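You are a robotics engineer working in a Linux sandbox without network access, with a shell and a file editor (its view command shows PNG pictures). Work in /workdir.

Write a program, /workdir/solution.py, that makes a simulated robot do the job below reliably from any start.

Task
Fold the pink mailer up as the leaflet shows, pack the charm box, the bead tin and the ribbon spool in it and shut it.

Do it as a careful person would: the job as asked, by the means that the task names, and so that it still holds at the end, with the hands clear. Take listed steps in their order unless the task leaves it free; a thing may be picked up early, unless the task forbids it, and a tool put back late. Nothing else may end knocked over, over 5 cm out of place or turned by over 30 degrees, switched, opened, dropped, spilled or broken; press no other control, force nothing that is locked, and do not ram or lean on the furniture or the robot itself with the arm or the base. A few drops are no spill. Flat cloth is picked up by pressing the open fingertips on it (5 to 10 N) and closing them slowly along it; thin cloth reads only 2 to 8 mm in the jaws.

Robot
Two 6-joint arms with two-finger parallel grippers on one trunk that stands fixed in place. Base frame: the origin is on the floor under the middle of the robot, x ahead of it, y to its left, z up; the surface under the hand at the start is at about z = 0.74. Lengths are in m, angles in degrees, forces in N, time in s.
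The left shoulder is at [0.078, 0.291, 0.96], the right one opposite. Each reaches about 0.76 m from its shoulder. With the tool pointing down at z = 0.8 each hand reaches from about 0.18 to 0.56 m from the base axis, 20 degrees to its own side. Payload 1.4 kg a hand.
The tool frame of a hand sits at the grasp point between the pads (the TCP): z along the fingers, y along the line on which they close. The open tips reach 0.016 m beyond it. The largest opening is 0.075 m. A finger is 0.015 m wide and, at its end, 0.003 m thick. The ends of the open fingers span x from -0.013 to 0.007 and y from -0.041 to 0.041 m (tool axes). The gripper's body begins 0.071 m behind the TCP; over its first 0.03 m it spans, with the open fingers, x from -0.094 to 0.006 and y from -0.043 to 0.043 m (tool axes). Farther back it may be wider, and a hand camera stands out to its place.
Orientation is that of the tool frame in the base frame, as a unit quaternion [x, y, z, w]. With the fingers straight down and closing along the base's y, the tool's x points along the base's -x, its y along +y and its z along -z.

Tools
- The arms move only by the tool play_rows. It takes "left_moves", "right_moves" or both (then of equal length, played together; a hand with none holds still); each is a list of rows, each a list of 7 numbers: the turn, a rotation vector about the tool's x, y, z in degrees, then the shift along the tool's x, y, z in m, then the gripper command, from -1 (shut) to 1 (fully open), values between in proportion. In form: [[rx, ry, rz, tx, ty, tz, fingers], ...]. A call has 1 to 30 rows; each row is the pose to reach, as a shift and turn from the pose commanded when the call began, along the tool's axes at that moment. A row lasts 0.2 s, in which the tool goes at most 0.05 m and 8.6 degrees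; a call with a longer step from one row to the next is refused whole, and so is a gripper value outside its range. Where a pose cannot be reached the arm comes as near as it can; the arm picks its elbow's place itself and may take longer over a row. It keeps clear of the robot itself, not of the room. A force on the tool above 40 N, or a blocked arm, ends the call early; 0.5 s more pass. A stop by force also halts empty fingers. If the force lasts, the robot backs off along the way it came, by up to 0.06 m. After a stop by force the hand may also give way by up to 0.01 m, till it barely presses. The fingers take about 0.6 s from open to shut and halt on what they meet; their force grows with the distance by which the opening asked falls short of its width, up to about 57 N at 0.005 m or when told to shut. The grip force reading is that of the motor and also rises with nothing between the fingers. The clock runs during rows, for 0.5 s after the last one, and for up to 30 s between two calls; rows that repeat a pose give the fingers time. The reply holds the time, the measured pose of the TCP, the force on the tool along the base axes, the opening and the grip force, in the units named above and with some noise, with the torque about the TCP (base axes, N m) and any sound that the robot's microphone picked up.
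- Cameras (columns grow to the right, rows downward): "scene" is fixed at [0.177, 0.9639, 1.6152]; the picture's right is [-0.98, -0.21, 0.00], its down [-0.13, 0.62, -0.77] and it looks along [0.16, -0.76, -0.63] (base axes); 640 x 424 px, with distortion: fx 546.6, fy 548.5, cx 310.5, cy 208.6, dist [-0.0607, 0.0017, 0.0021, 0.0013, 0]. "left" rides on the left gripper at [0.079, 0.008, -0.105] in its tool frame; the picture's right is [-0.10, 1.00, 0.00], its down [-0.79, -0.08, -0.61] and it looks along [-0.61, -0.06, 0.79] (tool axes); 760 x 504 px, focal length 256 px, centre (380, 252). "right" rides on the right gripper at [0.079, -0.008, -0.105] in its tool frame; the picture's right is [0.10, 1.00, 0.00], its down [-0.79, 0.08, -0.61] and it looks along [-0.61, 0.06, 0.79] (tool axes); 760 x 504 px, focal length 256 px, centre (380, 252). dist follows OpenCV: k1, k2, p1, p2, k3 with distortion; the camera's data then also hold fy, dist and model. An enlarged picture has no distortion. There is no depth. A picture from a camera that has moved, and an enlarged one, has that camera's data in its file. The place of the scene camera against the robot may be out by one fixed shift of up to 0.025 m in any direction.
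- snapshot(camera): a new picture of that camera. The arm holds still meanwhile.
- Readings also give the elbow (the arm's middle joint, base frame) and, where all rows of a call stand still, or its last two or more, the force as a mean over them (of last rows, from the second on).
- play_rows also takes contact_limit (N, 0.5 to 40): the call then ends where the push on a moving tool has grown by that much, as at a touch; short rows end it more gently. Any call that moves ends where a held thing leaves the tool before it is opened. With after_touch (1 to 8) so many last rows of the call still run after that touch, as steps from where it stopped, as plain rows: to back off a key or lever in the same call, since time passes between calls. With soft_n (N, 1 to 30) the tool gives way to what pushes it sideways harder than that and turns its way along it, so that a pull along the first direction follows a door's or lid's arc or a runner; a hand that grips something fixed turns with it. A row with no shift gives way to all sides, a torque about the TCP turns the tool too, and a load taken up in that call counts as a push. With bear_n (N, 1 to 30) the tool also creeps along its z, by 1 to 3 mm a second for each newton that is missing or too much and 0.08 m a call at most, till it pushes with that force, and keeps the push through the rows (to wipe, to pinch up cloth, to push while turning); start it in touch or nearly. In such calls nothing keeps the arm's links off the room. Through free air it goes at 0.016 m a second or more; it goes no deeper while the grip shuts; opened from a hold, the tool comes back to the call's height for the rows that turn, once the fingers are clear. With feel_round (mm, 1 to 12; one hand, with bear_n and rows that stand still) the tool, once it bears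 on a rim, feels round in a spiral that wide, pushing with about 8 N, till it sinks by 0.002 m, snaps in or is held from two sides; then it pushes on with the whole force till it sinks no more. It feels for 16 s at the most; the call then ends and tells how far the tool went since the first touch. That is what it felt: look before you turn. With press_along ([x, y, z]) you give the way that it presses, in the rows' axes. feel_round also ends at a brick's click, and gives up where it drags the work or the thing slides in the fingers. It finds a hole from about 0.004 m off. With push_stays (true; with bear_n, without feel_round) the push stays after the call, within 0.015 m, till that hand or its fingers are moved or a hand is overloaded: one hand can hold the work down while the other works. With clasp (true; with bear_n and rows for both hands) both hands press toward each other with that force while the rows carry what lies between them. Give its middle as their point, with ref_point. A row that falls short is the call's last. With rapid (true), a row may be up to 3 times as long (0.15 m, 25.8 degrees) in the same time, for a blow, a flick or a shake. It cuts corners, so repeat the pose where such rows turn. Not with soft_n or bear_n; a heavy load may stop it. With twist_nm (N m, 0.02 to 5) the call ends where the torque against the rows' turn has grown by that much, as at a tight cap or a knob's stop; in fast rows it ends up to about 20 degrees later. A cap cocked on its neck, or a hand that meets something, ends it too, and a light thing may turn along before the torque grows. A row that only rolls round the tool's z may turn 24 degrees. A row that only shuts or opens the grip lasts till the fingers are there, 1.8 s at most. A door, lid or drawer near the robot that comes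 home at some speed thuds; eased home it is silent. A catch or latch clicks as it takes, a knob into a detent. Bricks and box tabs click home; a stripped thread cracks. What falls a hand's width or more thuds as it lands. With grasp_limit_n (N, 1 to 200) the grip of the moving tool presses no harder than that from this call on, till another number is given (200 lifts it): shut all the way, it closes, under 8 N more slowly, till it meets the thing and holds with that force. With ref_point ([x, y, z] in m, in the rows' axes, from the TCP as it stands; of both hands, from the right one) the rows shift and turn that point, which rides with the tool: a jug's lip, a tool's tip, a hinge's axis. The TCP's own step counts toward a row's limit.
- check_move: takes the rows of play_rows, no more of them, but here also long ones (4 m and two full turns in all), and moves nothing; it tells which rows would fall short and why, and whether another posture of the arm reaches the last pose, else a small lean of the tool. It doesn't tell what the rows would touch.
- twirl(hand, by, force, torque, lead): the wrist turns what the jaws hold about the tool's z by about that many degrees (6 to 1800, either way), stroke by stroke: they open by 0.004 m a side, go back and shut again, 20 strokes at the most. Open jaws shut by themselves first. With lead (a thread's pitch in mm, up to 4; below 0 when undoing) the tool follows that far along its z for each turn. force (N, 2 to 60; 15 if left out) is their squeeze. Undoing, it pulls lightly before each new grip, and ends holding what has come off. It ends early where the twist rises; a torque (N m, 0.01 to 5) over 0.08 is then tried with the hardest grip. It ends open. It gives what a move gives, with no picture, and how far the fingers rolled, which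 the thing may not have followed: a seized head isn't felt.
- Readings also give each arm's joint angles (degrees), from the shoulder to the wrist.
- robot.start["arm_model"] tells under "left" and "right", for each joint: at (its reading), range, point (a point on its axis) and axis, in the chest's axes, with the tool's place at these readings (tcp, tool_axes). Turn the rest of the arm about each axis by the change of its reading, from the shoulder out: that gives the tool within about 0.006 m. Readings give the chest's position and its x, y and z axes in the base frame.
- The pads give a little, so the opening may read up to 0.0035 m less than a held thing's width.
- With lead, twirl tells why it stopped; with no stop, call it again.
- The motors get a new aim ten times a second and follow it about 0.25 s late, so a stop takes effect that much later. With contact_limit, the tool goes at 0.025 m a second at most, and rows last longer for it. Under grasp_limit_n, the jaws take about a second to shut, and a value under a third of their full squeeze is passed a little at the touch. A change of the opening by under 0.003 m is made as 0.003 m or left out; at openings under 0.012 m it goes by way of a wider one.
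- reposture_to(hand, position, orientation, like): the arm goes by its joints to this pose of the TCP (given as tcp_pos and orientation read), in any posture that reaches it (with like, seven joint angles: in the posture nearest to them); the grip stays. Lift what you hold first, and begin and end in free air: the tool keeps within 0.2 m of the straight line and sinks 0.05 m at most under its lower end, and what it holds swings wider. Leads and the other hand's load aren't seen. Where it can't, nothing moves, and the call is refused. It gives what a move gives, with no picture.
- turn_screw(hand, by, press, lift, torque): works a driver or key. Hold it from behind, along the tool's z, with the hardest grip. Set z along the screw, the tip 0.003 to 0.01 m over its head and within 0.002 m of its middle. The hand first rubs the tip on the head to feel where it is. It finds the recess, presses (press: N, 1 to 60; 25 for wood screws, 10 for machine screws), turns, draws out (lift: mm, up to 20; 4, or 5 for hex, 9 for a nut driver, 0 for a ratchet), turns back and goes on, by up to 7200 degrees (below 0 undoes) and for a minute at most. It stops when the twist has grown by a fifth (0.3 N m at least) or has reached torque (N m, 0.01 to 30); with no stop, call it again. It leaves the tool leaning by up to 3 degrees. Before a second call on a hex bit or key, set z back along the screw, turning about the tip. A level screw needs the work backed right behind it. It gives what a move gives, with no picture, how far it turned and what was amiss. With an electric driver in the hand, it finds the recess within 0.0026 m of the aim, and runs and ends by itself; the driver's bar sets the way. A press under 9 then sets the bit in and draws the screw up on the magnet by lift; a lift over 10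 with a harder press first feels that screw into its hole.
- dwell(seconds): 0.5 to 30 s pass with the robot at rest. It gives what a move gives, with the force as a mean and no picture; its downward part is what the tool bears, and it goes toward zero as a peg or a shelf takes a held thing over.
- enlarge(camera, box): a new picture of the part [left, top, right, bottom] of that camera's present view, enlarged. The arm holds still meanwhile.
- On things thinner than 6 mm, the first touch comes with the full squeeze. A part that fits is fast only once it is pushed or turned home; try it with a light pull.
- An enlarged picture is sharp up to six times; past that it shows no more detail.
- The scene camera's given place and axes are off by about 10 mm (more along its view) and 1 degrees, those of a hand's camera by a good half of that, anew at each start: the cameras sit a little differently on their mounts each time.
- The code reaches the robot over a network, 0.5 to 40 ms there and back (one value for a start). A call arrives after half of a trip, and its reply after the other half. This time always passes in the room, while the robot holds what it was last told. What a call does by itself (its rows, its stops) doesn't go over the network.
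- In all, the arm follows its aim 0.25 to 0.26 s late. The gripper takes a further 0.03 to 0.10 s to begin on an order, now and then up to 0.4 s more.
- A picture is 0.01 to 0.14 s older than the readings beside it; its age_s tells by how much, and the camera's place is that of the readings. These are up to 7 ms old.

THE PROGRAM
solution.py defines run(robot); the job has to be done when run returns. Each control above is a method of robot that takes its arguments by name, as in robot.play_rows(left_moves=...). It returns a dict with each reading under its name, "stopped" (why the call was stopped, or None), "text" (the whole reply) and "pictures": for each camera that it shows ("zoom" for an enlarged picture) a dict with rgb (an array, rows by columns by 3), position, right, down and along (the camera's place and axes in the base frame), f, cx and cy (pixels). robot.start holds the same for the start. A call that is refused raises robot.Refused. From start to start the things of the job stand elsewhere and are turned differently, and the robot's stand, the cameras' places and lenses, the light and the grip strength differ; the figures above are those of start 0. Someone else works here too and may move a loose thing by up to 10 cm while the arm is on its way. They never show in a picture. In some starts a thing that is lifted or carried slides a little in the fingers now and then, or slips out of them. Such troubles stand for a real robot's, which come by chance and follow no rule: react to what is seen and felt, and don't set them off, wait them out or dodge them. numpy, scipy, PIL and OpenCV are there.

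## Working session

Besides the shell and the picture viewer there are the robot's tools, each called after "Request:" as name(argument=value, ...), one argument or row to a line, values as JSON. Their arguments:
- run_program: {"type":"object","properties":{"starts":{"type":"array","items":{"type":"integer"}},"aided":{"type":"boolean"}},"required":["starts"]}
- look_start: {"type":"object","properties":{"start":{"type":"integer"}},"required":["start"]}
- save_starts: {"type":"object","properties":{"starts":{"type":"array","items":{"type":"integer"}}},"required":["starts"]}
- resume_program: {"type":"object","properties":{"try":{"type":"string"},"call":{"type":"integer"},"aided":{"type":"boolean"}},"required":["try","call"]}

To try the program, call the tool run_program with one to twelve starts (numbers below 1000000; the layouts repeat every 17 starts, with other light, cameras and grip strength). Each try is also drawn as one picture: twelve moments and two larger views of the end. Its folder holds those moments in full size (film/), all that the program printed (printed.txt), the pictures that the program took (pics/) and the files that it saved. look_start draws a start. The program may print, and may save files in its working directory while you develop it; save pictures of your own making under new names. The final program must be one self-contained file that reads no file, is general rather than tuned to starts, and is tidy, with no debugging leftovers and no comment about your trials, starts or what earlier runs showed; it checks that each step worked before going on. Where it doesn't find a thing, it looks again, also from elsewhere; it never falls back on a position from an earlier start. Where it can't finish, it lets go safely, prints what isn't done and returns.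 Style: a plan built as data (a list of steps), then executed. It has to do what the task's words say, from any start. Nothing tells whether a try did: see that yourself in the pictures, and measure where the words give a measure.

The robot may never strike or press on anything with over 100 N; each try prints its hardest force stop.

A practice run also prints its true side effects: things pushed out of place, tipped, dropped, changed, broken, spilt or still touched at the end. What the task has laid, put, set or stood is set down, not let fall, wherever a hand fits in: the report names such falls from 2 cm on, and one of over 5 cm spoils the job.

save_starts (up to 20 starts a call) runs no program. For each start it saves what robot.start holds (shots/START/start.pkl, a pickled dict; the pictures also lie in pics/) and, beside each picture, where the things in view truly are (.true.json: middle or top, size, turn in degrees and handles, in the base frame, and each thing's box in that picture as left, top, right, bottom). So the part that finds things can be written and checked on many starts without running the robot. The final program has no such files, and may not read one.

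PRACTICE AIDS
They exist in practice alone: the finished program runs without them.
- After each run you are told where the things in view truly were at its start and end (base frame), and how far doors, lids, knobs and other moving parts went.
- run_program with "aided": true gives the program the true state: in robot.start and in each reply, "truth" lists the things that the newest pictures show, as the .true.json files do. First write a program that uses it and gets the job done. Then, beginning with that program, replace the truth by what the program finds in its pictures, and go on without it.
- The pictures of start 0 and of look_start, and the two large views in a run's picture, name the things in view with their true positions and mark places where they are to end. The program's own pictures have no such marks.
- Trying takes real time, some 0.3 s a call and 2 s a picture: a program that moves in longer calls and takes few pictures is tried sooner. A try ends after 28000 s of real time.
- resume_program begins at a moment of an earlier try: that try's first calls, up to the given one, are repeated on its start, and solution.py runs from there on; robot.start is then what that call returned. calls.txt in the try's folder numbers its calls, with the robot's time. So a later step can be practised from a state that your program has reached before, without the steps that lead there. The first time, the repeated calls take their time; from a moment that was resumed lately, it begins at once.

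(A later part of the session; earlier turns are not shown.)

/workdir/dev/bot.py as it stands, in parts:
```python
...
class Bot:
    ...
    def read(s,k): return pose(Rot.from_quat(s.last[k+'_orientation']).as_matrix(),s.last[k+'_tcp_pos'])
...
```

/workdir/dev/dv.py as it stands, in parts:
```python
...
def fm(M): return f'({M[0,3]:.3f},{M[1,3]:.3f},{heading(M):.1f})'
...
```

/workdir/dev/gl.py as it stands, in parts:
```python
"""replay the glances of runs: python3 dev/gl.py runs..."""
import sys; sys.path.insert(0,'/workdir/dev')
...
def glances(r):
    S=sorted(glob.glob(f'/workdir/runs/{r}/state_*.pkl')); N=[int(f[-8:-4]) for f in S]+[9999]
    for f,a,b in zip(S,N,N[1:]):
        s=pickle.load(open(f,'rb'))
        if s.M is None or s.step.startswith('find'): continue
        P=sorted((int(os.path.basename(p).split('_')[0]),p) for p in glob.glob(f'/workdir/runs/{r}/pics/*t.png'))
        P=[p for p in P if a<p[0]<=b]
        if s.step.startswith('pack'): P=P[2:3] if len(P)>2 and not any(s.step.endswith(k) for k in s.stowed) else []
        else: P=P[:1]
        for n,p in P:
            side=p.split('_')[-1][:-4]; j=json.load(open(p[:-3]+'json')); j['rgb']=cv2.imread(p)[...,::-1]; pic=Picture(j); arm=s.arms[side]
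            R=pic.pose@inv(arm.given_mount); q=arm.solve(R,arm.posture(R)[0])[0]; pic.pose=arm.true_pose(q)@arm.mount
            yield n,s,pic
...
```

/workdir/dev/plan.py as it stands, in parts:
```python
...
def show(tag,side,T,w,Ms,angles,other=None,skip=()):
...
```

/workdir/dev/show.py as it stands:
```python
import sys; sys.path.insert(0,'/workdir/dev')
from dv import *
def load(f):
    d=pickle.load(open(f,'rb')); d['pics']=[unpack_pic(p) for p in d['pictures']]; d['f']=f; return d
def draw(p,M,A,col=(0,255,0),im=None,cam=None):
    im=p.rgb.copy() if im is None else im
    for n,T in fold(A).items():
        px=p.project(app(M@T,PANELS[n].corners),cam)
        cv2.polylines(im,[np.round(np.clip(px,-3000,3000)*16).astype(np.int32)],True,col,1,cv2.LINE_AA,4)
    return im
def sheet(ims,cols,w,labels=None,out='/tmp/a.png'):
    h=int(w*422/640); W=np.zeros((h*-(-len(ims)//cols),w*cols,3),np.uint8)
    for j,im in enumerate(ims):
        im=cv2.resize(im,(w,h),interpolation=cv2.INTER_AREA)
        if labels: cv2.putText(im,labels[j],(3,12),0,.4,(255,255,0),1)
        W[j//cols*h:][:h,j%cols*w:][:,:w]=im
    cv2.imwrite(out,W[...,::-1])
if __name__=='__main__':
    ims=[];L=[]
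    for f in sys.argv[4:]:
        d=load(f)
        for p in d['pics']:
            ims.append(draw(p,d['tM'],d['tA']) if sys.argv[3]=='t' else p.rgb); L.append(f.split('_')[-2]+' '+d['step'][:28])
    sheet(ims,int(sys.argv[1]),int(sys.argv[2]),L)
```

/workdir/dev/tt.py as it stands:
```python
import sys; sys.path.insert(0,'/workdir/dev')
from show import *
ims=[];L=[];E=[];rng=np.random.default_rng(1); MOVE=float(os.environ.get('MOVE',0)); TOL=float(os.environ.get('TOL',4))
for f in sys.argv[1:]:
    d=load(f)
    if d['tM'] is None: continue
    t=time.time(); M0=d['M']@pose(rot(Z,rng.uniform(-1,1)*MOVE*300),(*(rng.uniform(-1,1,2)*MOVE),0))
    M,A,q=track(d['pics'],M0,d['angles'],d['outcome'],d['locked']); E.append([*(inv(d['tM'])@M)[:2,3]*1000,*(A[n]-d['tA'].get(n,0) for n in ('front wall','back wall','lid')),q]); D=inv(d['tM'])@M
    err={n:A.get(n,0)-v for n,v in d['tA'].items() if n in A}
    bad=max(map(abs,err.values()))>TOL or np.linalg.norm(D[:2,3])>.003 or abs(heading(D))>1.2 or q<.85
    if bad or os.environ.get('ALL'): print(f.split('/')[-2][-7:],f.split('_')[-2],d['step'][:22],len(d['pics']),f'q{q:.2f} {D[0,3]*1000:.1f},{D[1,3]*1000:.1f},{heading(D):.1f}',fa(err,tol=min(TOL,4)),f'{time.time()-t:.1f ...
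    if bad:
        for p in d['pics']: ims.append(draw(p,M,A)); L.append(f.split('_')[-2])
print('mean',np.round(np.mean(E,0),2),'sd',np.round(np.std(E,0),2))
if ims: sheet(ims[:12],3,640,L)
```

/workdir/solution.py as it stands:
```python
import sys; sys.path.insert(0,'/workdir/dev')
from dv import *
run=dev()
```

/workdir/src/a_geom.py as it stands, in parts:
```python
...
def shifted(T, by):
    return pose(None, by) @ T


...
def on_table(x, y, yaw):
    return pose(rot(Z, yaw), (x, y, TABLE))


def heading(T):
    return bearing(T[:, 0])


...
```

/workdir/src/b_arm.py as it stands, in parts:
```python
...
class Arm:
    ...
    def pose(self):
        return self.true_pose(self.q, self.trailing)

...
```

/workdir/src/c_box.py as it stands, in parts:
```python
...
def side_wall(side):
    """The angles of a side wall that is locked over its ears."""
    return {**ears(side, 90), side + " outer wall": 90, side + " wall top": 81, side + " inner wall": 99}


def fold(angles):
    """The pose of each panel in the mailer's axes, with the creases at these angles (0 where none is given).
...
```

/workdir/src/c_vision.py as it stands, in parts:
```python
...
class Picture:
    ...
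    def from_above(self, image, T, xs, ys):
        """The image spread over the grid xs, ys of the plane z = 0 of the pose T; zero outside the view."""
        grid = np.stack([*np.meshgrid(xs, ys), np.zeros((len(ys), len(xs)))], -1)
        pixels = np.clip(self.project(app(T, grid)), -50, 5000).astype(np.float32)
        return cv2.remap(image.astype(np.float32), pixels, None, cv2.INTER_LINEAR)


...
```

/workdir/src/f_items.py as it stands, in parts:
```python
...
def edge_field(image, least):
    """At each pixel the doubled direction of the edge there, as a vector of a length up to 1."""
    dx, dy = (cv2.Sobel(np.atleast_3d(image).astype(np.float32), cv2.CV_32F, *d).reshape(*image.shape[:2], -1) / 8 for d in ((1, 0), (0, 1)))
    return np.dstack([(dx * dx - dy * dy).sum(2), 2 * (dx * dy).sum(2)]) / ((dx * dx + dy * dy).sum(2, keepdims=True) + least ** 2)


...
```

```bash
cd /workdir; python3 - <<'E'
import re
s=open('dev/gl.py').read()
s=s.replace("""        P=sorted((int(os.path.basename(p).split('_')[0]),p) for p in glob.glob(f'/workdir/runs/{r}/pics/*t.png'))
""","""        P=sorted((int(os.path.basename(p).split('_')[0]),p) for p in glob.glob(f'/workdir/runs/{r}/pics/*.png')); P=[p for n,p in P if n>0]
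        C=[int(l.split()[0]) for l in open(f'/workdir/runs/{r}/calls.txt') if 'snapshot' in l or 'enlarge' in l]; assert len(C)==len(P),(len(C),len(P))
        P=[(n,p) for n,p in zip(C,P) if p.endswith('t.png')]
""")
open('dev/gl.py','w').write(s)
E
python3 dev/gl.py 093_start{18,19,21,22,24,25,31,32}
```

```text
093_start18 slid115:2/91 slid130:1/129 pry 145:3/135 pry 176:2/129 star207:8/101 fold233:0/102 fold257:27/93 turn296:1/59 fold315:5/122 fold362:9/142 stan409:9/120 roll444:15/143 roll548:3/172 brin648:3/209 pack684:33/146 pack792:1/94 pack830:3/66
093_start19 slid115:12/89 pry 130:4/135 pry 161:3/134 star192:7/103 fold218:36/73!! fold225:2/83 fold249:3/80 turn288:4/53 fold307:8/124 fold354:4/155 stan401:4/127 roll436:6/146 roll526:5/225 roll549:6/221 roll572:3/223 roll595:3/223 fold618:0/130
093_start21 slid115:2/82 pry 130:3/115 star162:9/97 fold188:23/97 fold212:33/88!! fold219:22/76 turn258:17/59 fold277:7/100 fold328:10/134 stan375:5/107 roll410:1/138 roll498:5/193 brin578:7/186 pack614:24/124 pack652:9/104 pack717:4/95 brin742:6/129 fold765:12/132 tuck823:9/138
093_start22 slid115:2/89 pry 130:2/132 pry 161:3/134 star192:1/85 fold218:0/43 fold242:28/79!! fold249:26/84!! turn288:4/48 fold307:9/118 fold354:9/130 stan401:7/137 stan436:9/97 stan467:1/118 roll502:4/95 roll620:10/209 brin706:9/217 pack735:7/185 pack751:7/192 pack767:6/189 pack783:7/200 pack799:6/188 pack815:6/193 pack831:5/189
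093_start24 slid115:0/134 pry 130:11/157 pry 161:10/158 pry 192:10/158 star223:15/120 fold249:7/48 fold273:7/95 turn312:6/52 fold331:12/106 fold382:10/160 stan429:3/127 roll464:12/86 roll542:7/221 brin630:12/220 pack666:21/66!! pack696:30/71!! pack726:31/74!! pack756:30/71!! pack786:30/71!! pack816:28/70!! pack846:29/69!!
093_start25 slid115:3/117 slid130:0/105 pry 145:1/139 pry 176:2/138 star207:1/117 fold233:22/88 fold257:14/71 turn296:7/58 fold315:8/114 fold366:12/176 stan413:3/139 roll448:1/131 roll540:2/215 brin630:5/214 pack666:28/94!! pack697:3/174 pack710:8/228 pack733:9/87 pack771:23/94 brin796:4/218 fold819:0/180 tuck877:14/162 tuck947:18/141 tuck987:22/130 tuck1004:26/140
093_start31 slid115:2/90 slid130:4/81 pry 145:4/134 pry 176:4/134 pry 207:4/134 pry 238:4/134 star269:9/87 fold295:0/88 fold319:32/95!! turn358:13/67 fold377:10/139 fold424:13/140 stan471:4/120 roll506:1/74 roll606:1/209 roll629:2/209 roll652:2/209 roll675:1/207
093_start32 slid115:1/136 slid130:3/125 pry 145:3/135 star176:11/107 fold202:0/115 fold226:31/86!! fold233:27/88!! fold240:32/92!! fold247:28/93!!
```

View /tmp/a.png

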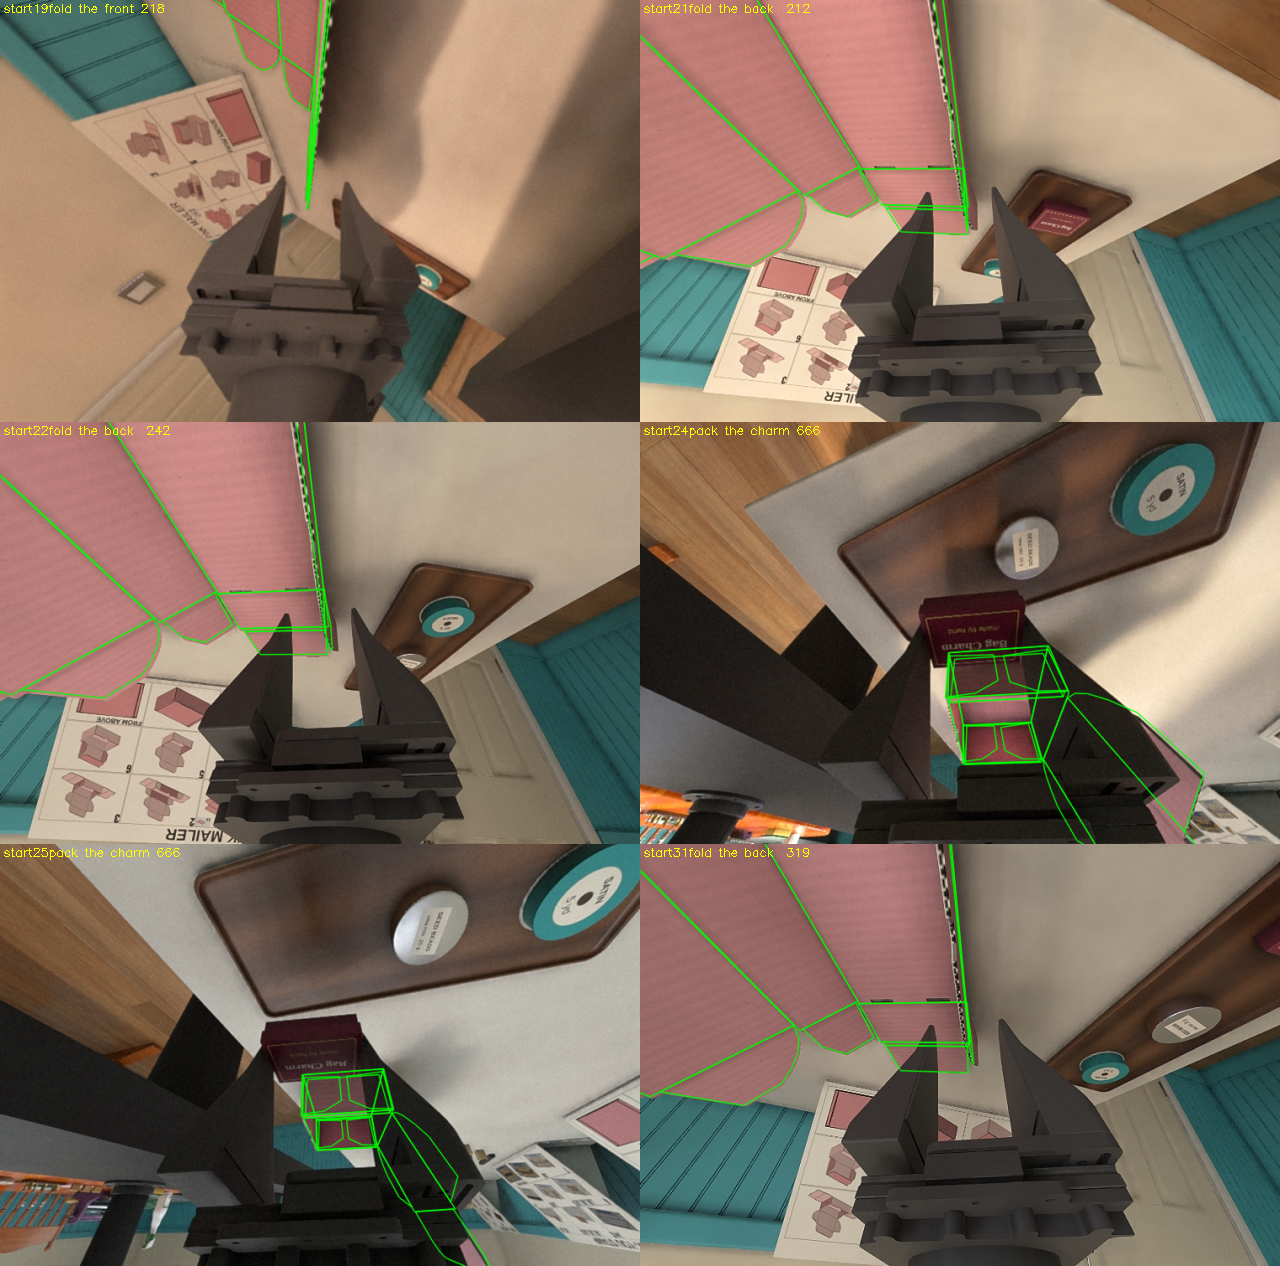

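```bash
cd /workdir; awk '/== fold the lid/{f=1} /== tuck the flap in #2/{f=0} f' runs/093_start25/log.txt | cut -c1-200 | tail -62; echo; awk '/== pack the charm box #1/{f=1} /== pack the bead/{f=0} f' runs/093_start25/log.txt | grep -E "==|charm box q|Troub|seen" | cut -c1-160
```

```text
821 hold_front:128   r[-61 -27 44] e[2 1 2] f[0.2 0.5 -0.7] w40.0 |1,-1,-0 t0 
823 hold_front:128   r[-60 -27 43] e[2 1 3] f[-0.3 0.6 -1] w2.5 |-2,-1,-0 t0 
825 hold_front:130   r[-60 -29 41] e[1 2 4] f[-0.4 0.3 -9.7] w2.5 |-2,-1,-0 t0 
827 bring_lid:23     l[-44 168 285] e[-2 -1 0] f[-0.4 -0.4 -1] w55.9 |-2,-1,-0 t0 
  seen (0.330,-0.081,12.6) FW=91 BW=90 LID=-22 q0.99 0s ERR -2.5,-1.5,-0.3 
830 bring_lid:24     l[99 137 167] e[0 0 -2] f[-0.2 -0.3 -0.6] w30.0 |2,1,0 t0 
832 bring_lid:24     l[87 121 132] e[-2 -1 -1] f[-0.2 -0.2 -0.8] w30.0 |2,1,0 t0 
834 bring_lid:24     l[87 121 132] e[-1 -1 -1] f[-0.1 -0.2 -0.6] w2.1 |2,1,0 t0 
836 bring_lid:25     l[38 123 133] e[-1 -2 0] f[-0.2 0.2 0.5] w2.1 |3,2,0 t0 
838 bring_lid:27     l[209 56 134] e[4 -4 -1] f[1 -1.3 -2.6] w2.1 |131,-40,-23 t0 FW=91 LLW=-0 LID=16
840 bring_lid:27     r[-60 -26 41] e[5 1 4] f[0.4 0.7 -10.6] w2.5 |-2,3,1 t0 
842 bring_lid:28     l[31 122 133] e[6 -2 0] f[1.5 -0.7 -4.5] w2.1 |-2,3,1 t0 
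844 bring_lid:29     r[-60 -24 43] e[5 -1 2] f[0.8 0.9 -1.4] w2.5 |-2,3,1 t0 
846 bring_lid:29     r[-57 -24 43] e[2 0 2] f[0.3 0.8 -1.2] w29.5 |-2,3,1 t0 
848 bring_lid:29     r[-57 -61 76] e[2 -2 1] f[0.2 -0.9 1.2] w29.5 |-2,3,1 t0 
850 bring_lid:30     r[-76 -122 86] e[2 -1 1] f[0.3 -0.4 0.6] w29.5 |-2,4,1 t0 
852 bring_lid:31     r[22 -178 280] e[2 3 -2] f[0.2 0.3 -0.5] w29.5 |-2,3,1 t0 
  seen (0.466,-0.089,-9.8) FW=93 BW=87 LID=21 q0.95 0s ERR -0.8,2.6,0.3 LID=6
855 fold_wings:46    r[24 -135 165] e[2 1 3] f[-0.4 -0.5 1.3] w29.5 |1,-2,-1 t0 
857 fold_wings:46    r[37 -123 129] e[2 3 3] f[-0.4 -0.3 0.9] w29.5 |1,-2,-1 t0 
859 fold_wings:46    r[37 -123 128] e[2 2 5] f[-0.8 -0.4 2.2] w2.1 |1,-2,-1 t0 
861 both:40          l[21 83 133] e[-4 -3 0] f[-1.2 -0 -0.5] w2.1 r[7 -80 127] e[10 0 5] f[1.3 -0.4 -1.2] w1.9 |2,9,-6 t0 LLW=99 RLW=85 LID=6 TF=-32
863 both:40          l[-18 80 84] e[0 2 -1] f[0.8 0.4 -3.2] w2.1 r[-18 -84 80] e[0 2 3] f[-0.3 0.1 -1.6] w2.1 |4,-2,-1 t0 LLW=91 RLW=88
866 fold_wings:51    l[-17 81 84] e[-1 2 -2] f[0.5 0.4 -0.9] w2.1 r[-18 -84 80] e[0 2 2] f[0.4 0.2 -0] w2.1 |3,-2,-1 t0 
868 fold_wings:52    l[-18 83 83] e[0 -1 -1] f[1 0 -1.1] w20.1 r[-19 -85 79] e[1 3 3] f[0.7 0.2 -0.3] w20.1 |6,-1,0 t0 LLW=84 RLW=84
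870 fold_wings:54    l[-32 190 142] e[-1 2 0] f[-0 0.1 -0.2] w20.1 r[-34 -190 141] e[1 -2 3] f[-0.7 -0.4 1.7] w20.1 |6,-1,0 t0 
  seen (0.472,-0.089,-9.5) FW=94 BW=92 LID=25 TF=-11 LLW=91 RLW=85 q0.90 1s ERR -0.5,1.3,-0.2 LLW=7
== tuck the flap in #1 call 874 t=848
876 prop_lid:64      l[-57 144 99] e[1 2 1] f[-0.1 0.5 0.9] w0.0 r[-130 -387 214] e[1 0 0] f[0.2 0.1 0.4] w20.1 |1,-1,0 t0 LID=26 TF=-12
879 prop_lid:65      l[-30 66 72] e[-2 -3 1] f[0.9 -1.2 0] w0.0 |1,-1,0 t0 
881 prop_lid:66      l[-25 64 67] e[0 -1 1] f[0.8 -1.2 -2.8] w0.0 |4,-3,-1 t0 
883 prop_lid:67      l[-26 64 63] e[0 -1 3] f[0.6 -0.9 -11.5] w0.0 |4,-3,-1 t0 LWT=86 LIW=94
885 tuck:85          r[21 -176 275] e[-1 1 3] f[-0 -0.1 0.4] w20.1 |4,-3,-1 t0 
  seen (0.475,-0.090,-10.6) FW=94 BW=92 LID=27 TF=-14 LLW=82 RLW=86 q0.82 0s ERR -0.3,3.1,-0.3 LWT=-6 LIW=5
888 tuck:88          r[25 -2 255] e[0 2 1] f[-0.1 0.2 0.7] w65.7 |0,-3,0 t0 LLW=82
890 tuck:89          r[30 0 215] e[3 0 -1] f[-0 -0.1 0.5] w65.7 |0,-3,0 t0 LID=25
892 tuck:90          r[15 -3 203] e[5 3 5] f[0.1 -0 0.2] w65.7 |0,-3,0 t0 
894 tuck:90          r[-10 -2 184] e[2 2 4] f[-0.1 0.1 1] w65.7 |0,-3,0 t0 
896 tuck:92          r[-31 -2 168] e[13 2 8] f[-0.7 0.1 -1.1] w65.8 |0,-3,0 t0 LWT=90 LIW=90 LID=27
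898 tuck:92          r[-32 -1 160] e[10 1 9] f[-0.8 0 -1.5] w65.8 |0,-3,0 t0 LLW=85 LID=29
900 tuck:92          r[-27 0 152] e[2 0 7] f[-0.9 0.1 -1.7] w65.8 |0,-3,0 t0 LWT=93 LIW=88
902 tuck:92          r[-22 2 143] e[-4 -2 5] f[-0.4 -0.2 -3.1] w65.8 |0,-3,0 t0 
904 tuck:92          r[-18 3 135] e[-7 -3 3] f[-0.3 -0.2 -2.2] w65.8 |0,-3,0 t0 LWT=95 LIW=86
906 tuck:92          r[-15 3 135] e[-5 -3 -5] f[1.7 -0.2 -5.8] w65.7 |0,-3,0 t0 
908 tuck:92          r[0 4 139] e[-16 -4 -15] f[2.2 0 -7.7] w65.5 |0,-3,0 t0 LLW=83 TF=-22
910 tuck:92          r[15 5 141] e[-26 -5 -21] f[2.3 0.2 -9.4] w65.7 |0,-3,0 t0 LID=26 TF=-26
912 tuck:94          r[13 5 141] e[-26 -5 -24] f[1.3 0.1 -9.4] w57.8 |0,-3,0 t0 TF=-24
914 tuck:94          r[2 3 139] e[-19 -3 -22] f[0.7 0 -9.5] w51.6 |0,-3,0 t0 LID=29 TF=-16
916 tuck:95          r[-6 2 134] e[-7 -2 -21] f[1 0.1 -9.6] w45.7 |0,-3,0 t0 LID=30 TF=-6
918 tuck:97          l[-62 152 101] e[1 2 1] f[0 0.2 0.1] w0.0 |0,-3,0 t0 
920 tuck:100         r[-10 3 130] e[-8 -3 -25] f[-2.4 0 -12] w46.0 |0,-3,0 t0 TF=4
922 tuck:100         r[-9 4 126] e[-13 -4 -30] f[-2 0.4 -12.6] w46.2 |0,-3,0 t0 TF=16
924 tuck:100         r[-15 4 114] e[-10 -4 -26] f[-1.5 0.3 -10.7] w45.7 |8,-3,1 t0 LLW=88 RLW=88 LID=44 TF=3
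926 tuck:100         r[-35 0 79] e[7 -1 1] f[-0.2 -0.4 -6.1] w46.0 |9,-3,1 t0 LID=70 TF=-7
928 tuck:100         r[-38 1 74] e[8 -1 2] f[0.6 -0.3 -8.5] w46.4 |9,-3,1 t0 LID=74 TF=-19
930 tuck:100         r[-41 1 73] e[5 -1 -2] f[0.9 -0.3 -10.4] w48.4 |9,-3,0 t0 LID=76 TF=-26
932 tuck:100         r[-44 2 70] e[4 -2 -2] f[-0.1 -0.6 -9.5] w57.0 |11,-3,0 t0 LID=80 TF=-32
934 tuck:100         r[-47 2 63] e[2 -2 5] f[-0.9 -0.5 -8.9] w62.4 |13,-3,0 t0 LID=89 TF=-50
936 tuck:100         r[-45 3 71] e[1 -3 -1] f[0.3 -0.1 -8.5] w62.1 |13,-3,0 t0 TF=-65
938 tuck:102         r[-45 3 71] e[1 -3 -1] f[-0.1 -0.1 -10.4] w61.9 |13,-3,0 t0 
940 tuck:103         r[-44 -1 118] e[-1 1 2] f[-0.5 0.1 2] w61.9 |21,-6,0 t0 LID=71 TF=-33
  seen (0.499,-0.107,-6.0) FW=95 BW=92 LID=51 TF=-34 q0.89 1s ERR -1.1,1.7,0.1 LWT=-14 LIW=13

== pack the charm box #1 call 650 t=626
   charm box q0.92 (0.365,0.243,-1.6)  true tilt 0 inbox [-29 283 4] err [0 -2 0]
   charm box q0.77 (0.365,0.244,-0.6)  true tilt 0 inbox [-29 283 4] err [0 -1 0]
  seen (0.333,-0.038,-11.7) FW=90 BW=90 LID=-21 q0.97 0s ERR -0.6,-1.0,-0.2 
   charm box q0.58 NONE  true tilt 0 inbox [-6 58 3]
  seen (0.333,-0.036,-11.5) FW=90 BW=90 LID=-21 q0.98 0s ERR -1.2,0.5,0.2 
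== pack the charm box #2 call 688 t=661
   charm box q0.50 NONE  true tilt 0 inbox [-6 58 3]
   charm box q0.67 (0.269,-0.128,-20.4)  true tilt 0 inbox [-6 58 3] err [-70 -148 -3]
   charm box q0.40 NONE  true tilt 0 inbox [-6 58 3]
Trouble as it went to pack the charm box: the charm box is no longer there
  seen (0.334,-0.036,-11.6) FW=90 BW=90 LID=-21 q0.98 0s ERR -0.9,0.6,0.1 
== pack the charm box #3 call 701 t=678
   charm box q0.49 NONE  true tilt 0 inbox [-6 58 3]
   charm box q0.58 NONE  true tilt 0 inbox [-6 58 3]
   charm box q0.67 (0.337,0.015,77.6) [-7 50] true tilt 0 inbox [-6 58 3] err [-3 -6 0]
   charm box q0.48 NONE [-7 50] true tilt 0 inbox [-6 58 3]
Trouble as it went to pack the charm box: the charm box is no longer there
  seen (0.333,-0.036,-11.5) FW=91 BW=90 LID=-21 q0.98 0s ERR -1.6,0.8,0.1 
```

```bash
cd /workdir; for r in 090_start0 091_start0 092_start0 093_start21 089_start8; do echo $r; grep -E "both:|fold_wings:5" runs/$r/log.txt | cut -c1-210 | head -3; done; cat > /tmp/w.py <<'E'
import sys; sys.path.insert(0,'/workdir/dev')
import os; os.environ['QUIET']='1'
from plan import *
M=on_table(.468,-.095,-11); Ms=[M,shifted(M,.015*X),shifted(M,-.015*X)]
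base={**side_wall('left'),**side_wall('right'),'front wall':90,'back wall':90}
def test(GL,GR,stages):
    for lid,w in stages:
        A={**base,'lid':lid,**dict.fromkeys(WINGS,w)}; P=fold(A); TL=P['left lid wing']@GL; TR=P['right lid wing']@GR
        show(f'L{lid},{w} ','left',TL,.002,Ms,A,('right',TR,.002),skip=['left lid wing']); show(f'R{lid},{w} ','right',TR,.002,Ms,A,skip=['right lid wing'])
if __name__=='__main__': test(WING_GRIPS['left'],WING_GRIPS['right'],[(18,0),(12,30),(8,60),(8,93),(25,92),(52,90)])
E
python3 /tmp/w.py
```

```text
090_start0
799 both:21          l[175 20 135] e[3 -6 -2] f[0.6 -0.6 0] w2.2 r[105 -129 131] e[5 -2 2] f[0.4 -0.6 0.2] w2.2 |127,-47,-25 t0 LLW=93 RLW=91 LID=3 TF=-15
807 both:21          l[-21 84 79] e[1 -2 1] f[-1.4 0.4 -1] w2.2 r[-23 -82 77] e[2 0 2] f[1.5 -0.1 -2] w2.2 |2,1,-1 t0 LLW=90 RLW=89 LID=28
091_start0
787 both:22          l[59 121 136] e[0 0 1] f[0.4 -0.3 -2.4] w2.2 r[57 -120 133] e[2 -1 3] f[0.2 -0.4 -0.6] w2.0 |-0,-1,-1 t0 
809 both:22          l[173 21 133] e[4 -6 0] f[0.9 -0.7 -1.6] w2.2 r[106 -129 130] e[4 -2 3] f[0.3 -0.5 -1.2] w2.0 |126,-47,-25 t0 LLW=92 RLW=91 LID=3 TF=-16
817 both:22          l[-21 83 77] e[0 0 2] f[-1.9 0.6 -0.8] w2.2 r[-22 -83 77] e[1 0 2] f[1.2 0.1 -2.2] w2.2 |3,-0,-1 t0 LLW=90 RLW=89 LID=50
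092_start0
845 both:40          l[9 82 130] e[0 -2 0] f[0.4 -0.2 -1.3] w2.2 r[5 -81 125] e[4 0 5] f[0.4 -0.2 -1.5] w2.2 |-1,1,-1 t0 LLW=93 RLW=91 LID=7 TF=-17
853 both:40          l[-22 82 77] e[0 0 1] f[-1.2 0.6 -1.3] w2.2 r[-24 -83 74] e[2 1 4] f[2 0.2 -1.9] w2.2 |1,-0,-1 t0 LLW=90 RLW=88 LID=19
856 fold_wings:51    l[-22 83 78] e[0 0 0] f[-0.6 0.4 0.3] w2.2 r[-24 -84 75] e[2 1 3] f[2.4 0.3 -0.4] w2.2 |0,-1,-1 t0 
093_start21
807 both:40          l[8 84 126] e[0 -3 3] f[-0 -0.1 -0.6] w2.0 r[6 -78 127] e[3 -2 2] f[0.7 -0.5 -2.3] w2.0 |-3,3,1 t0 RLW=92 LID=8 TF=-25 LLW=91
809 both:40          l[-23 83 77] e[1 -1 0] f[1.2 -0.2 -2] w2.0 r[-24 -79 75] e[1 -3 3] f[2.3 -0.4 -2.7] w2.0 |-3,2,1 t0 RLW=89 LLW=88
812 fold_wings:51    l[-22 84 79] e[0 -1 -2] f[1.4 -0.4 -0.2] w2.0 r[-24 -80 76] e[2 -3 1] f[3.4 -0.2 -1.3] w2.0 |-3,2,0 t0 
089_start8
L18,0    z[0.28 -0.42 -0.86] x[0.13 0.91 -0.4] room [34 28 40] q [40 75 40 -18 71] TF:5@118 LID:16@62
R18,0    z[0.29 0.36 -0.89] x[0.11 -0.93 -0.34] room [49 49 49] q [15 111 29 13 -69] TF:-0@118 LID:14@50
L12,30   z[0.4 -0.37 -0.84] x[-0.36 0.78 -0.51] room [41 35 46] q [37 81 32 -12 38] TF:10@85
R12,30   z[0.37 0.31 -0.88] x[-0.38 -0.81 -0.45] room [62 61 62] q [14 113 25 8 -36] TF:5@85 LID:14@50
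L8,60    z[0.49 -0.21 -0.85] x[-0.72 0.45 -0.53] room [41 36 46] q [37 81 30 1 6] TF:4@112
R8,60    z[0.44 0.18 -0.88] x[-0.75 -0.47 -0.47] room [62 60 62] q [15 111 26 -2 -4] TF:-1@112 LID:14@50
L8,93    z[0.54 0.02 -0.84] x[-0.84 -0.05 -0.54] room [36 30 40] q [40 75 36 17 -29] TF:-1@103
R8,93    z[0.48 -0.02 -0.87] x[-0.87 0.05 -0.48] room [57 56 58] q [18 107 30 -16 32] TF:-1@88 LID:14@52
L25,92   z[0.77 0.01 -0.64] x[-0.64 -0.03 -0.77] room [50 51 49] q [29 106 0 26 -26] TF:-1@103
R25,92   z[0.72 -0.01 -0.69] x[-0.69 0.03 -0.72] room [47 49 44] q [9 131 1 -28 32] TF:-1@88 LID:14@52
L52,90   z[0.97 -0 -0.22] x[-0.22 0 -0.97] room [24 25 23] q [41 131 -65 39 -11] TF:-1@103 table:7@158 LWT:10@22 LIW:10@21 LOW:11@22 LFE:15@22 FW:15@37
R52,90   z[0.96 0 -0.29] x[-0.29 -0 -0.96] room [21 22 19] q [27 156 -68 -47 19] TF:-1@88 RWT:11@22 RIW:11@21 ROW:13@22 LID:15@52
```

```bash
cd /workdir; ls runs/093_start25/*item*; python3 dev/show.py 3 500 n $(ls runs/093_start25/*item* | head -6)
```

```text
runs/093_start25/data_0684_item.pkl
runs/093_start25/data_0691_item.pkl
runs/093_start25/data_0694_item.pkl
runs/093_start25/data_0697_item.pkl
runs/093_start25/data_0704_item.pkl
runs/093_start25/data_0707_item.pkl
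runs/093_start25/data_0710_item.pkl
runs/093_start25/data_0713_item.pkl
runs/093_start25/data_0751_item.pkl
runs/093_start25/data_0789_item.pkl
```

View /tmp/a.png

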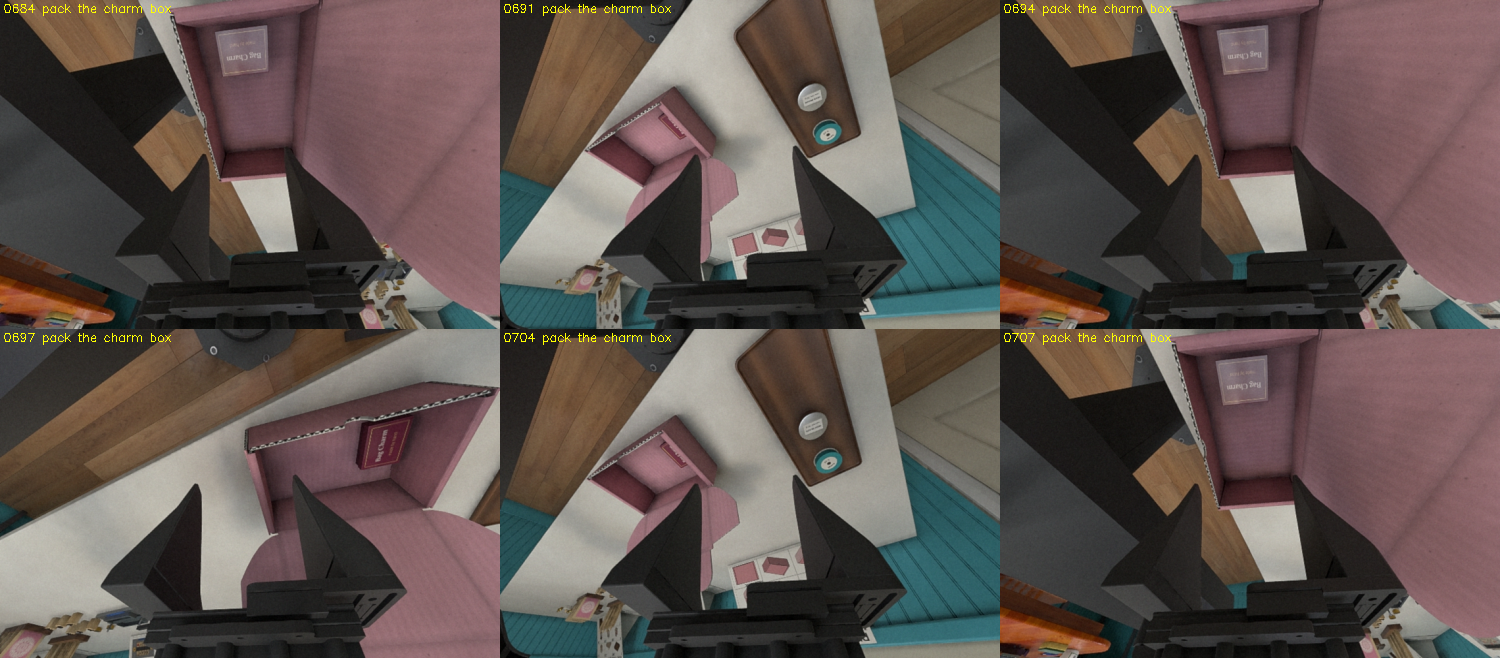

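```bash
cd /workdir; cat dev/ti.py; cat > /tmp/c.py <<'E'
import sys; sys.path.insert(0,'/workdir/dev')
import os; os.environ['QUIET']='1'
from show import *
ims=[]
for f in sys.argv[1:]:
    d=load(f); p=d['pics'][0]; t=d['T']['charm box']; I=app(d['off'],np.array(t['centre'])-.0085*Z)
    top=shifted(pose(rot(Z,heading(d['M'])-90),I),ITEM_HEIGHT*Z); cell=.0005; steps=np.arange(-110,111)*cell
    rgb=p.from_above(p.rgb,top,steps,steps)
    shade=cv2.GaussianBlur(p.from_above(p.shade+9,top,steps,steps),(0,0),.0007/cell)-9; green=shade[...,1]
    pr=cv2.GaussianBlur(abs(green-cv2.GaussianBlur(green,(0,0),.002/cell)),(0,0),.004/cell)
    vote=ITEMS['charm box'].colour(shade[...,0]-green,green,shade[...,2]-green,pr)
    e=np.linalg.norm(edge_field(shade,25*cell),axis=2); c=slice(80,141)
    print(f[-14:],'r,g,b,pr',[round(float(np.median(a[c,c])),3) for a in (shade[...,0]-green,green,shade[...,2]-green,pr)],'floor',[round(float(np.median(a[c,190:210])),3) for a in (shade[...,0]-green,green,shade[...,2]-green,pr)])
    ims.append(np.vstack([rgb,np.dstack([vote*255]*3),np.dstack([e*255]*3)]))
cv2.imwrite('/tmp/a.png',np.hstack(ims)[...,::-1])
E
python3 /tmp/c.py runs/093_start25/data_0{684,694,710,713,751,789}_item.pkl
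```

```text
import sys; sys.path.insert(0,'/workdir/dev')
from show import *
for f in sys.argv[1:]:
    d=load(f); p=d['pics'][0]; o=f.split('/')[-2][-7:]+' '+f.split('_')[-2]+' '+d['at'][:8]
    for n in ITEMS:
        t=d['T'].get(n); t0=time.time()
        P,s0=match_item(p,ITEMS[n],shifted(on_table(.42,.05,0),.004*Z),.25,.0015,range(-90,90,6)); P,s=match_item(p,ITEMS[n],P,.004,.0005,range(-5,6))
        I=d['off']@pose(rot(Z,t['yaw']+90),np.array(t['centre'])-.0085*Z); e=(P-I)[:2,3]*1000
        px=p.project(app(I,.017*Z)); vis=(px>10).all() and px[0]<750 and px[1]<260
        o+=f" |{'*' if d.get('name')==n else ' '}{'v' if vis else ' '}{s:.2f} "+(f'{e[0]:4.1f},{e[1]:4.1f}' if abs(e).max()<9.9 else ' FAR     ')+(f' {(heading(P)-heading(I)+90)%180-90:3.0f}' if n[0]=='c' else '')
    print(o)
_0684_item.pkl r,g,b,pr [0.129, -0.456, 0.098, 0.032] floor [0.29, -0.774, 0.141, 0.008]
_0694_item.pkl r,g,b,pr [0.126, -0.463, 0.101, 0.03] floor [0.299, -0.768, 0.131, 0.009]
_0710_item.pkl r,g,b,pr [0.414, -0.744, 0.159, 0.072] floor [0.289, -0.301, 0.122, 0.005]
_0713_item.pkl r,g,b,pr [0.305, -0.756, 0.111, 0.028] floor [0.303, -0.357, 0.105, 0.007]
_0751_item.pkl r,g,b,pr [0.133, -0.467, 0.099, 0.033] floor [-0.013, 0.054, 0.042, 0.047]
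_0789_item.pkl r,g,b,pr [0.135, -0.456, 0.097, 0.033] floor [0.004, -0.092, 0.036, 0.045][ WARN:0@0.390] global loadsave.cpp:1063 imwrite_ Unsupported depth image for selected encoder is fallbacked to CV_8U.
```

View /tmp/a.png

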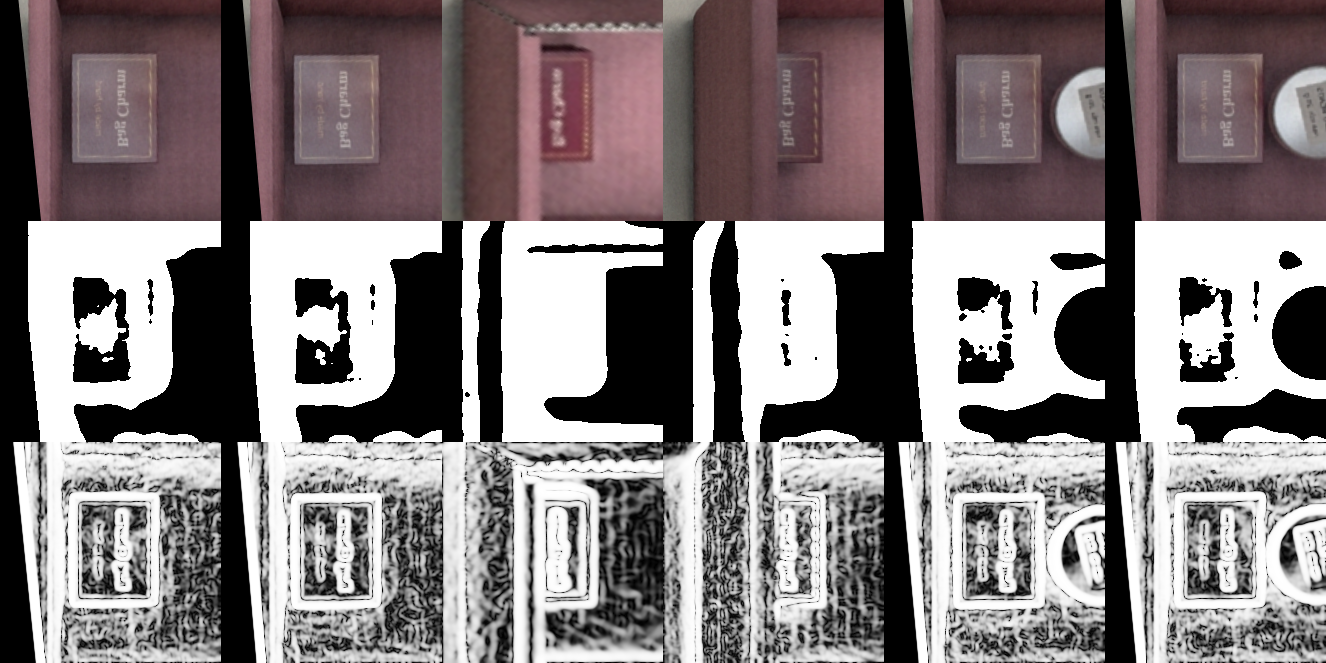

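```bash
cd /workdir; cat > /tmp/m.py <<'E'
import sys; sys.path.insert(0,'/workdir/dev')
import os; os.environ['QUIET']='1'
from dv import *
for r in sys.argv[1:]:
    last=None
    for f in sorted(glob.glob(f'/workdir/runs/{r}/data_*box.pkl')):
        d=pickle.load(open(f,'rb'))
        if d['step'].startswith('pack'): break
        now=np.array([d['T'][n]['centre'][:2] for n in ITEMS if n in d['T']])
        if last is None or last.shape!=now.shape or abs(now-last).max()>.002: print(r,f[-12:-8],d['step'],np.round(now*1000).ravel(),fm(d['tM']))
        last=now
E
python3 /tmp/m.py 093_start{18,19,21,22,24,25,31,32}; grep -E "^tray|seen|^==" runs/093_start32/log.txt | head -16 | cut -c1-250;  grep -E "tuck:" runs/093_start21/log.txt | cut -c1-150
```

```text
093_start18 0105 find the mailer [377 102 466 110 556 118] (0.392,-0.254,26.9)
093_start18 0645 roll the left side wall over and lock it [375 80 464 95 552 111] (0.369,-0.185,-3.3)
093_start19 0105 find the mailer [464 179 376 199 289 220] (0.339,-0.089,-32.2)
093_start21 0105 find the mailer [458 46 548 51 638 56] (0.434,-0.285,-28.8)
093_start22 0105 find the mailer [601 130 512 115 423 99] (0.413,-0.219,-23.3)
093_start24 0105 find the mailer [302 163 392 172 481 182] (0.393,-0.137,5.7)
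093_start25 0105 find the mailer [355 253 445 246 535 240] (0.433,-0.114,24.4)
093_start31 0105 find the mailer [271 158 361 162 450 165] (0.282,-0.115,-36.9)
093_start32 0105 find the mailer [353 71 440 96 526 121] (0.327,-0.232,5.2)
093_start32 0127 slide the blank between the hands [353 82 440 104 528 125] (0.354,-0.194,-20.4)
== find the mailer #1 call 0 t=0
  seen (0.326,-0.231,5.2)  q0.97 0s ERR -1.1,1.2,0.0 
== find the tray #1 call 105 t=81
  seen (0.326,-0.231,5.2)  q0.97 0s ERR -1.1,1.1,-0.1 
tray (0.420,0.095,15.0) pry(0.375,-0.200,-26.0) fold(0.375,-0.120,-65.0) right ears(0.375,-0.230,-9.0) left ears(0.360,-0.235,-3.0) right side(0.362,-0.235,4.0) left side(0.368,-0.185,-2.0) pack(0.330,-0.125,-12.0) wings(0.330,-0.105,13.0) shut(0.468
== slide the blank between the hands #1 call 112 t=87
  seen (0.353,-0.194,-20.3)  q0.96 0s ERR -0.8,0.1,0.0 
== slide the blank between the hands #2 call 127 t=103
  seen (0.368,-0.196,-23.6)  q0.96 0s ERR -1.0,0.6,0.1 
== pry the front of the blank up #1 call 142 t=119
  seen (0.367,-0.197,-23.8) BW=18 TIP=18 q0.98 0s ERR -2.5,-0.6,0.1 
== start the back crease #1 call 173 t=148
  seen (0.368,-0.197,-23.9) BW=49 TIP=49 q0.96 0s ERR -1.0,-0.7,-0.0 
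== fold the front wall up #1 call 199 t=182
  seen (0.372,-0.122,-65.5) FW=86 BW=44 q0.95 1s ERR -0.4,-2.9,-0.0 LFE=7 RFE=7
== fold the back wall up #1 call 223 t=218
831 tuck:85          r[17 -187 280] e[1 1 -1] f[0.3 0.1 -0.6] w20.1 |3,-1,-1 t0 
834 tuck:88          r[21 0 253] e[0 0 1] f[0.7 0.1 -0.3] w66.0 |2,-3,-0 t0 
836 tuck:89          r[30 3 214] e[-1 -4 -2] f[0.4 -0.2 -1.1] w66.0 |2,-3,-0 t0 
838 tuck:90          r[18 3 205] e[-3 -3 1] f[-0.3 -0.4 -0.7] w65.8 |2,-3,-0 t0 LWT=88 LIW=91 LID=31 TF=-4
840 tuck:90          r[-5 3 187] e[-4 -3 0] f[-1.2 -0.5 0.1] w65.8 |2,-3,-0 t0 RLW=88 LID=42 LLW=88
842 tuck:92          r[-20 4 175] e[2 -4 2] f[-2.3 -0.5 -2.4] w65.6 |1,-3,-0 t0 LWT=92 LIW=87 TF=12
844 tuck:92          r[-22 3 171] e[0 -3 -1] f[-1.7 -0.4 -3.6] w65.5 |1,-3,-0 t0 LWT=95 LIW=85 LID=43 TF=16
846 tuck:92          r[-22 3 164] e[-2 -3 -6] f[-1 -0.4 -5.5] w65.6 |1,-3,-0 t0 TF=25
848 tuck:92          r[-24 3 149] e[-2 -3 0] f[0.1 -0.4 -5.3] w65.6 |1,-3,-0 t0 TF=48
850 tuck:92          r[-22 3 139] e[-2 -3 0] f[1.2 -0.1 -4.6] w65.8 |1,-3,-0 t0 TF=65
852 tuck:92          r[-18 2 132] e[-2 -2 -2] f[2.3 -0 -4.5] w66.0 |1,-3,0 t0 TF=79
854 tuck:92          r[-13 2 127] e[-2 -2 -3] f[3.2 -0.1 -4.2] w66.1 |1,-3,0 t0 TF=91
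856 tuck:92          r[-7 2 122] e[-5 -2 -1] f[3.5 0.1 -3.3] w66.1 |1,-3,0 t0 TF=105
858 tuck:94          r[-7 2 119] e[-6 -2 -1] f[2.8 0.1 -2.3] w58.3 |2,-3,1 t0 TF=108
860 tuck:94          r[-14 0 114] e[-2 0 3] f[1.7 -0.1 -1.9] w52.4 |3,-2,1 t0 TF=105
862 tuck:95          r[-14 1 113] e[1 -1 0] f[0.2 -0.4 -2.8] w46.2 |2,-3,1 t0 TF=112
864 tuck:97          l[-64 151 95] e[1 2 2] f[-0.8 0.9 0.3] w0.0 |2,-2,1 t0 
866 tuck:100         r[-23 1 104] e[5 -1 2] f[-0.8 -0.4 -2.4] w46.6 |2,-2,1 t0 LID=51 TF=110
868 tuck:100         r[-27 1 93] e[5 -1 3] f[-0.5 -0.5 -2.8] w46.6 |2,-3,1 t0 LID=58
870 tuck:100         r[-30 1 84] e[5 -1 4] f[0.4 -0.4 -3.3] w46.6 |2,-3,1 t0 LID=65
872 tuck:100         r[-31 1 78] e[4 -1 2] f[0 -0.3 -2.5] w46.6 |2,-3,1 t0 LID=69
874 tuck:100         r[-36 0 76] e[5 -1 0] f[1 0.1 -4.3] w46.6 |-0,-3,0 t0 LID=71 TF=104
876 tuck:100         r[-40 1 69] e[5 -1 2] f[0.1 -0.3 -4.5] w49.8 |-0,-3,0 t0 LID=77 TF=100
878 tuck:100         r[-44 1 66] e[4 -2 3] f[-0.1 -0.3 -4.5] w55.9 |-0,-2,1 t0 LID=82 TF=96
880 tuck:100         r[-46 1 68] e[1 -1 0] f[-0.4 -0.3 -4.9] w61.9 |-0,-2,1 t0 FW=90 LID=85 TF=94
882 tuck:100         r[-45 1 69] e[1 -1 1] f[0.3 0 -4.9] w61.9 |-0,-2,1 t0 LID=91 TF=88
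884 tuck:102         r[-44 2 68] e[0 -2 2] f[-0 -0.1 -10.9] w61.5 |-0,-2,1 t0 
886 tuck:103         r[-44 -1 119] e[-1 1 1] f[-0.2 0.1 0.7] w61.9 |-0,-3,0 t0 
```

```bash
cd /workdir; for r in 18 21 22; do awk '/== roll the left/{f=1} f' runs/093_start$r/log.txt | grep -E "raise_side" | cut -c1-170; done; python3 - <<'E'
import json,glob
d=json.load(open(glob.glob('/workdir/shots/1/pics/*scene*.true.json')[0]))
for t in (d if isinstance(d,list) else d['things']):
    if 'mailer ' not in t['name']: print({k:v for k,v in t.items() if k in('name','centre','size','yaw','top')})
E
```

```text
559 raise_side:262   l[-3 250 30] e[3 -2 0] f[1 -1.6 -0.1] w0.0 |0,4,-0 t0 
561 raise_side:263   r[-4 -89 31] e[2 0 2] f[-0.3 0 2] w8.8 |2,3,-0 t9 
563 raise_side:264   l[3 211 10] e[-3 -2 -3] f[0.9 -2.2 -0.7] w0.0 |2,3,-0 t9 
565 raise_side:265   r[-4 -89 27] e[2 4 3] f[-0.8 0.5 2.6] w8.8 |2,1,-1 t0 LOW=7 LWT=3 LIW=3
567 raise_side:266   r[-6 -88 25] e[4 3 4] f[-1.1 0.4 -2.1] w8.8 |1,1,-1 t0 
569 raise_side:269   l[3 104 100] e[-3 1 -1] f[-0.3 -0.7 0.8] w0.0 |1,1,-1 t0 LOW=82 LWT=6 LIW=5
509 raise_side:262   l[-5 248 29] e[5 0 1] f[-0.9 2.7 1.5] w0.0 |2,5,-0 t0 
511 raise_side:263   r[-1 -90 33] e[1 -1 0] f[0.2 0 0.9] w9.2 |3,2,1 t9 
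513 raise_side:264   l[0 211 3] e[-1 -2 4] f[-0 -0.1 -0.4] w0.0 |3,2,0 t9 
515 raise_side:265   r[-4 -87 29] e[4 1 1] f[0.7 0.1 -0.9] w9.2 |1,3,-0 t0 LOW=5 LWT=2 LIW=2
517 raise_side:266   r[-7 -87 27] e[7 0 2] f[0.2 0.2 -4.9] w9.2 |-1,3,-1 t0 
519 raise_side:269   l[1 107 97] e[-1 -2 2] f[-0.4 -0.5 0.8] w0.0 |-0,1,-0 t0 LOW=81 LWT=5 LIW=5
631 raise_side:262   l[-4 251 28] e[4 -2 2] f[-0.2 0.2 0.9] w0.0 |2,2,-0 t0 
633 raise_side:263   r[-1 -92 31] e[1 0 2] f[-0.8 0 3.4] w8.9 |5,1,0 t8 
635 raise_side:264   l[1 212 3] e[-1 -3 4] f[0 -0.8 -0.3] w0.0 |5,1,0 t8 
637 raise_side:265   r[-3 -91 29] e[3 3 1] f[0.2 0.5 0.3] w8.9 |4,-1,-0 t0 LOW=4 LWT=2
639 raise_side:266   r[-7 -91 27] e[6 3 3] f[-0.3 0.6 -3.5] w8.9 |1,-1,-1 t0 LIW=2
641 raise_side:269   l[2 105 98] e[-2 1 1] f[-0.9 0.8 2.1] w0.0 |2,-3,-1 t0 LOW=80 LWT=6 LIW=5
{'name': 'pink mailer', 'centre': [0.409, -0.252, 0.741], 'size': [0.186, 0.118, 0.003], 'yaw': -63.0}
{'name': 'charm box', 'centre': [0.377, 0.102, 0.752], 'size': [0.056, 0.044, 0.017], 'yaw': -81.0}
{'name': 'bead tin', 'centre': [0.466, 0.11, 0.752], 'size': [0.048, 0.048, 0.017], 'yaw': -95.0}
{'name': 'ribbon spool', 'centre': [0.556, 0.118, 0.752], 'size': [0.05, 0.05, 0.017], 'yaw': -70.0}
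{'name': 'order tray', 'centre': [0.466, 0.11, 0.744], 'size': [0.12, 0.29, 0.009], 'yaw': -85.0}
```

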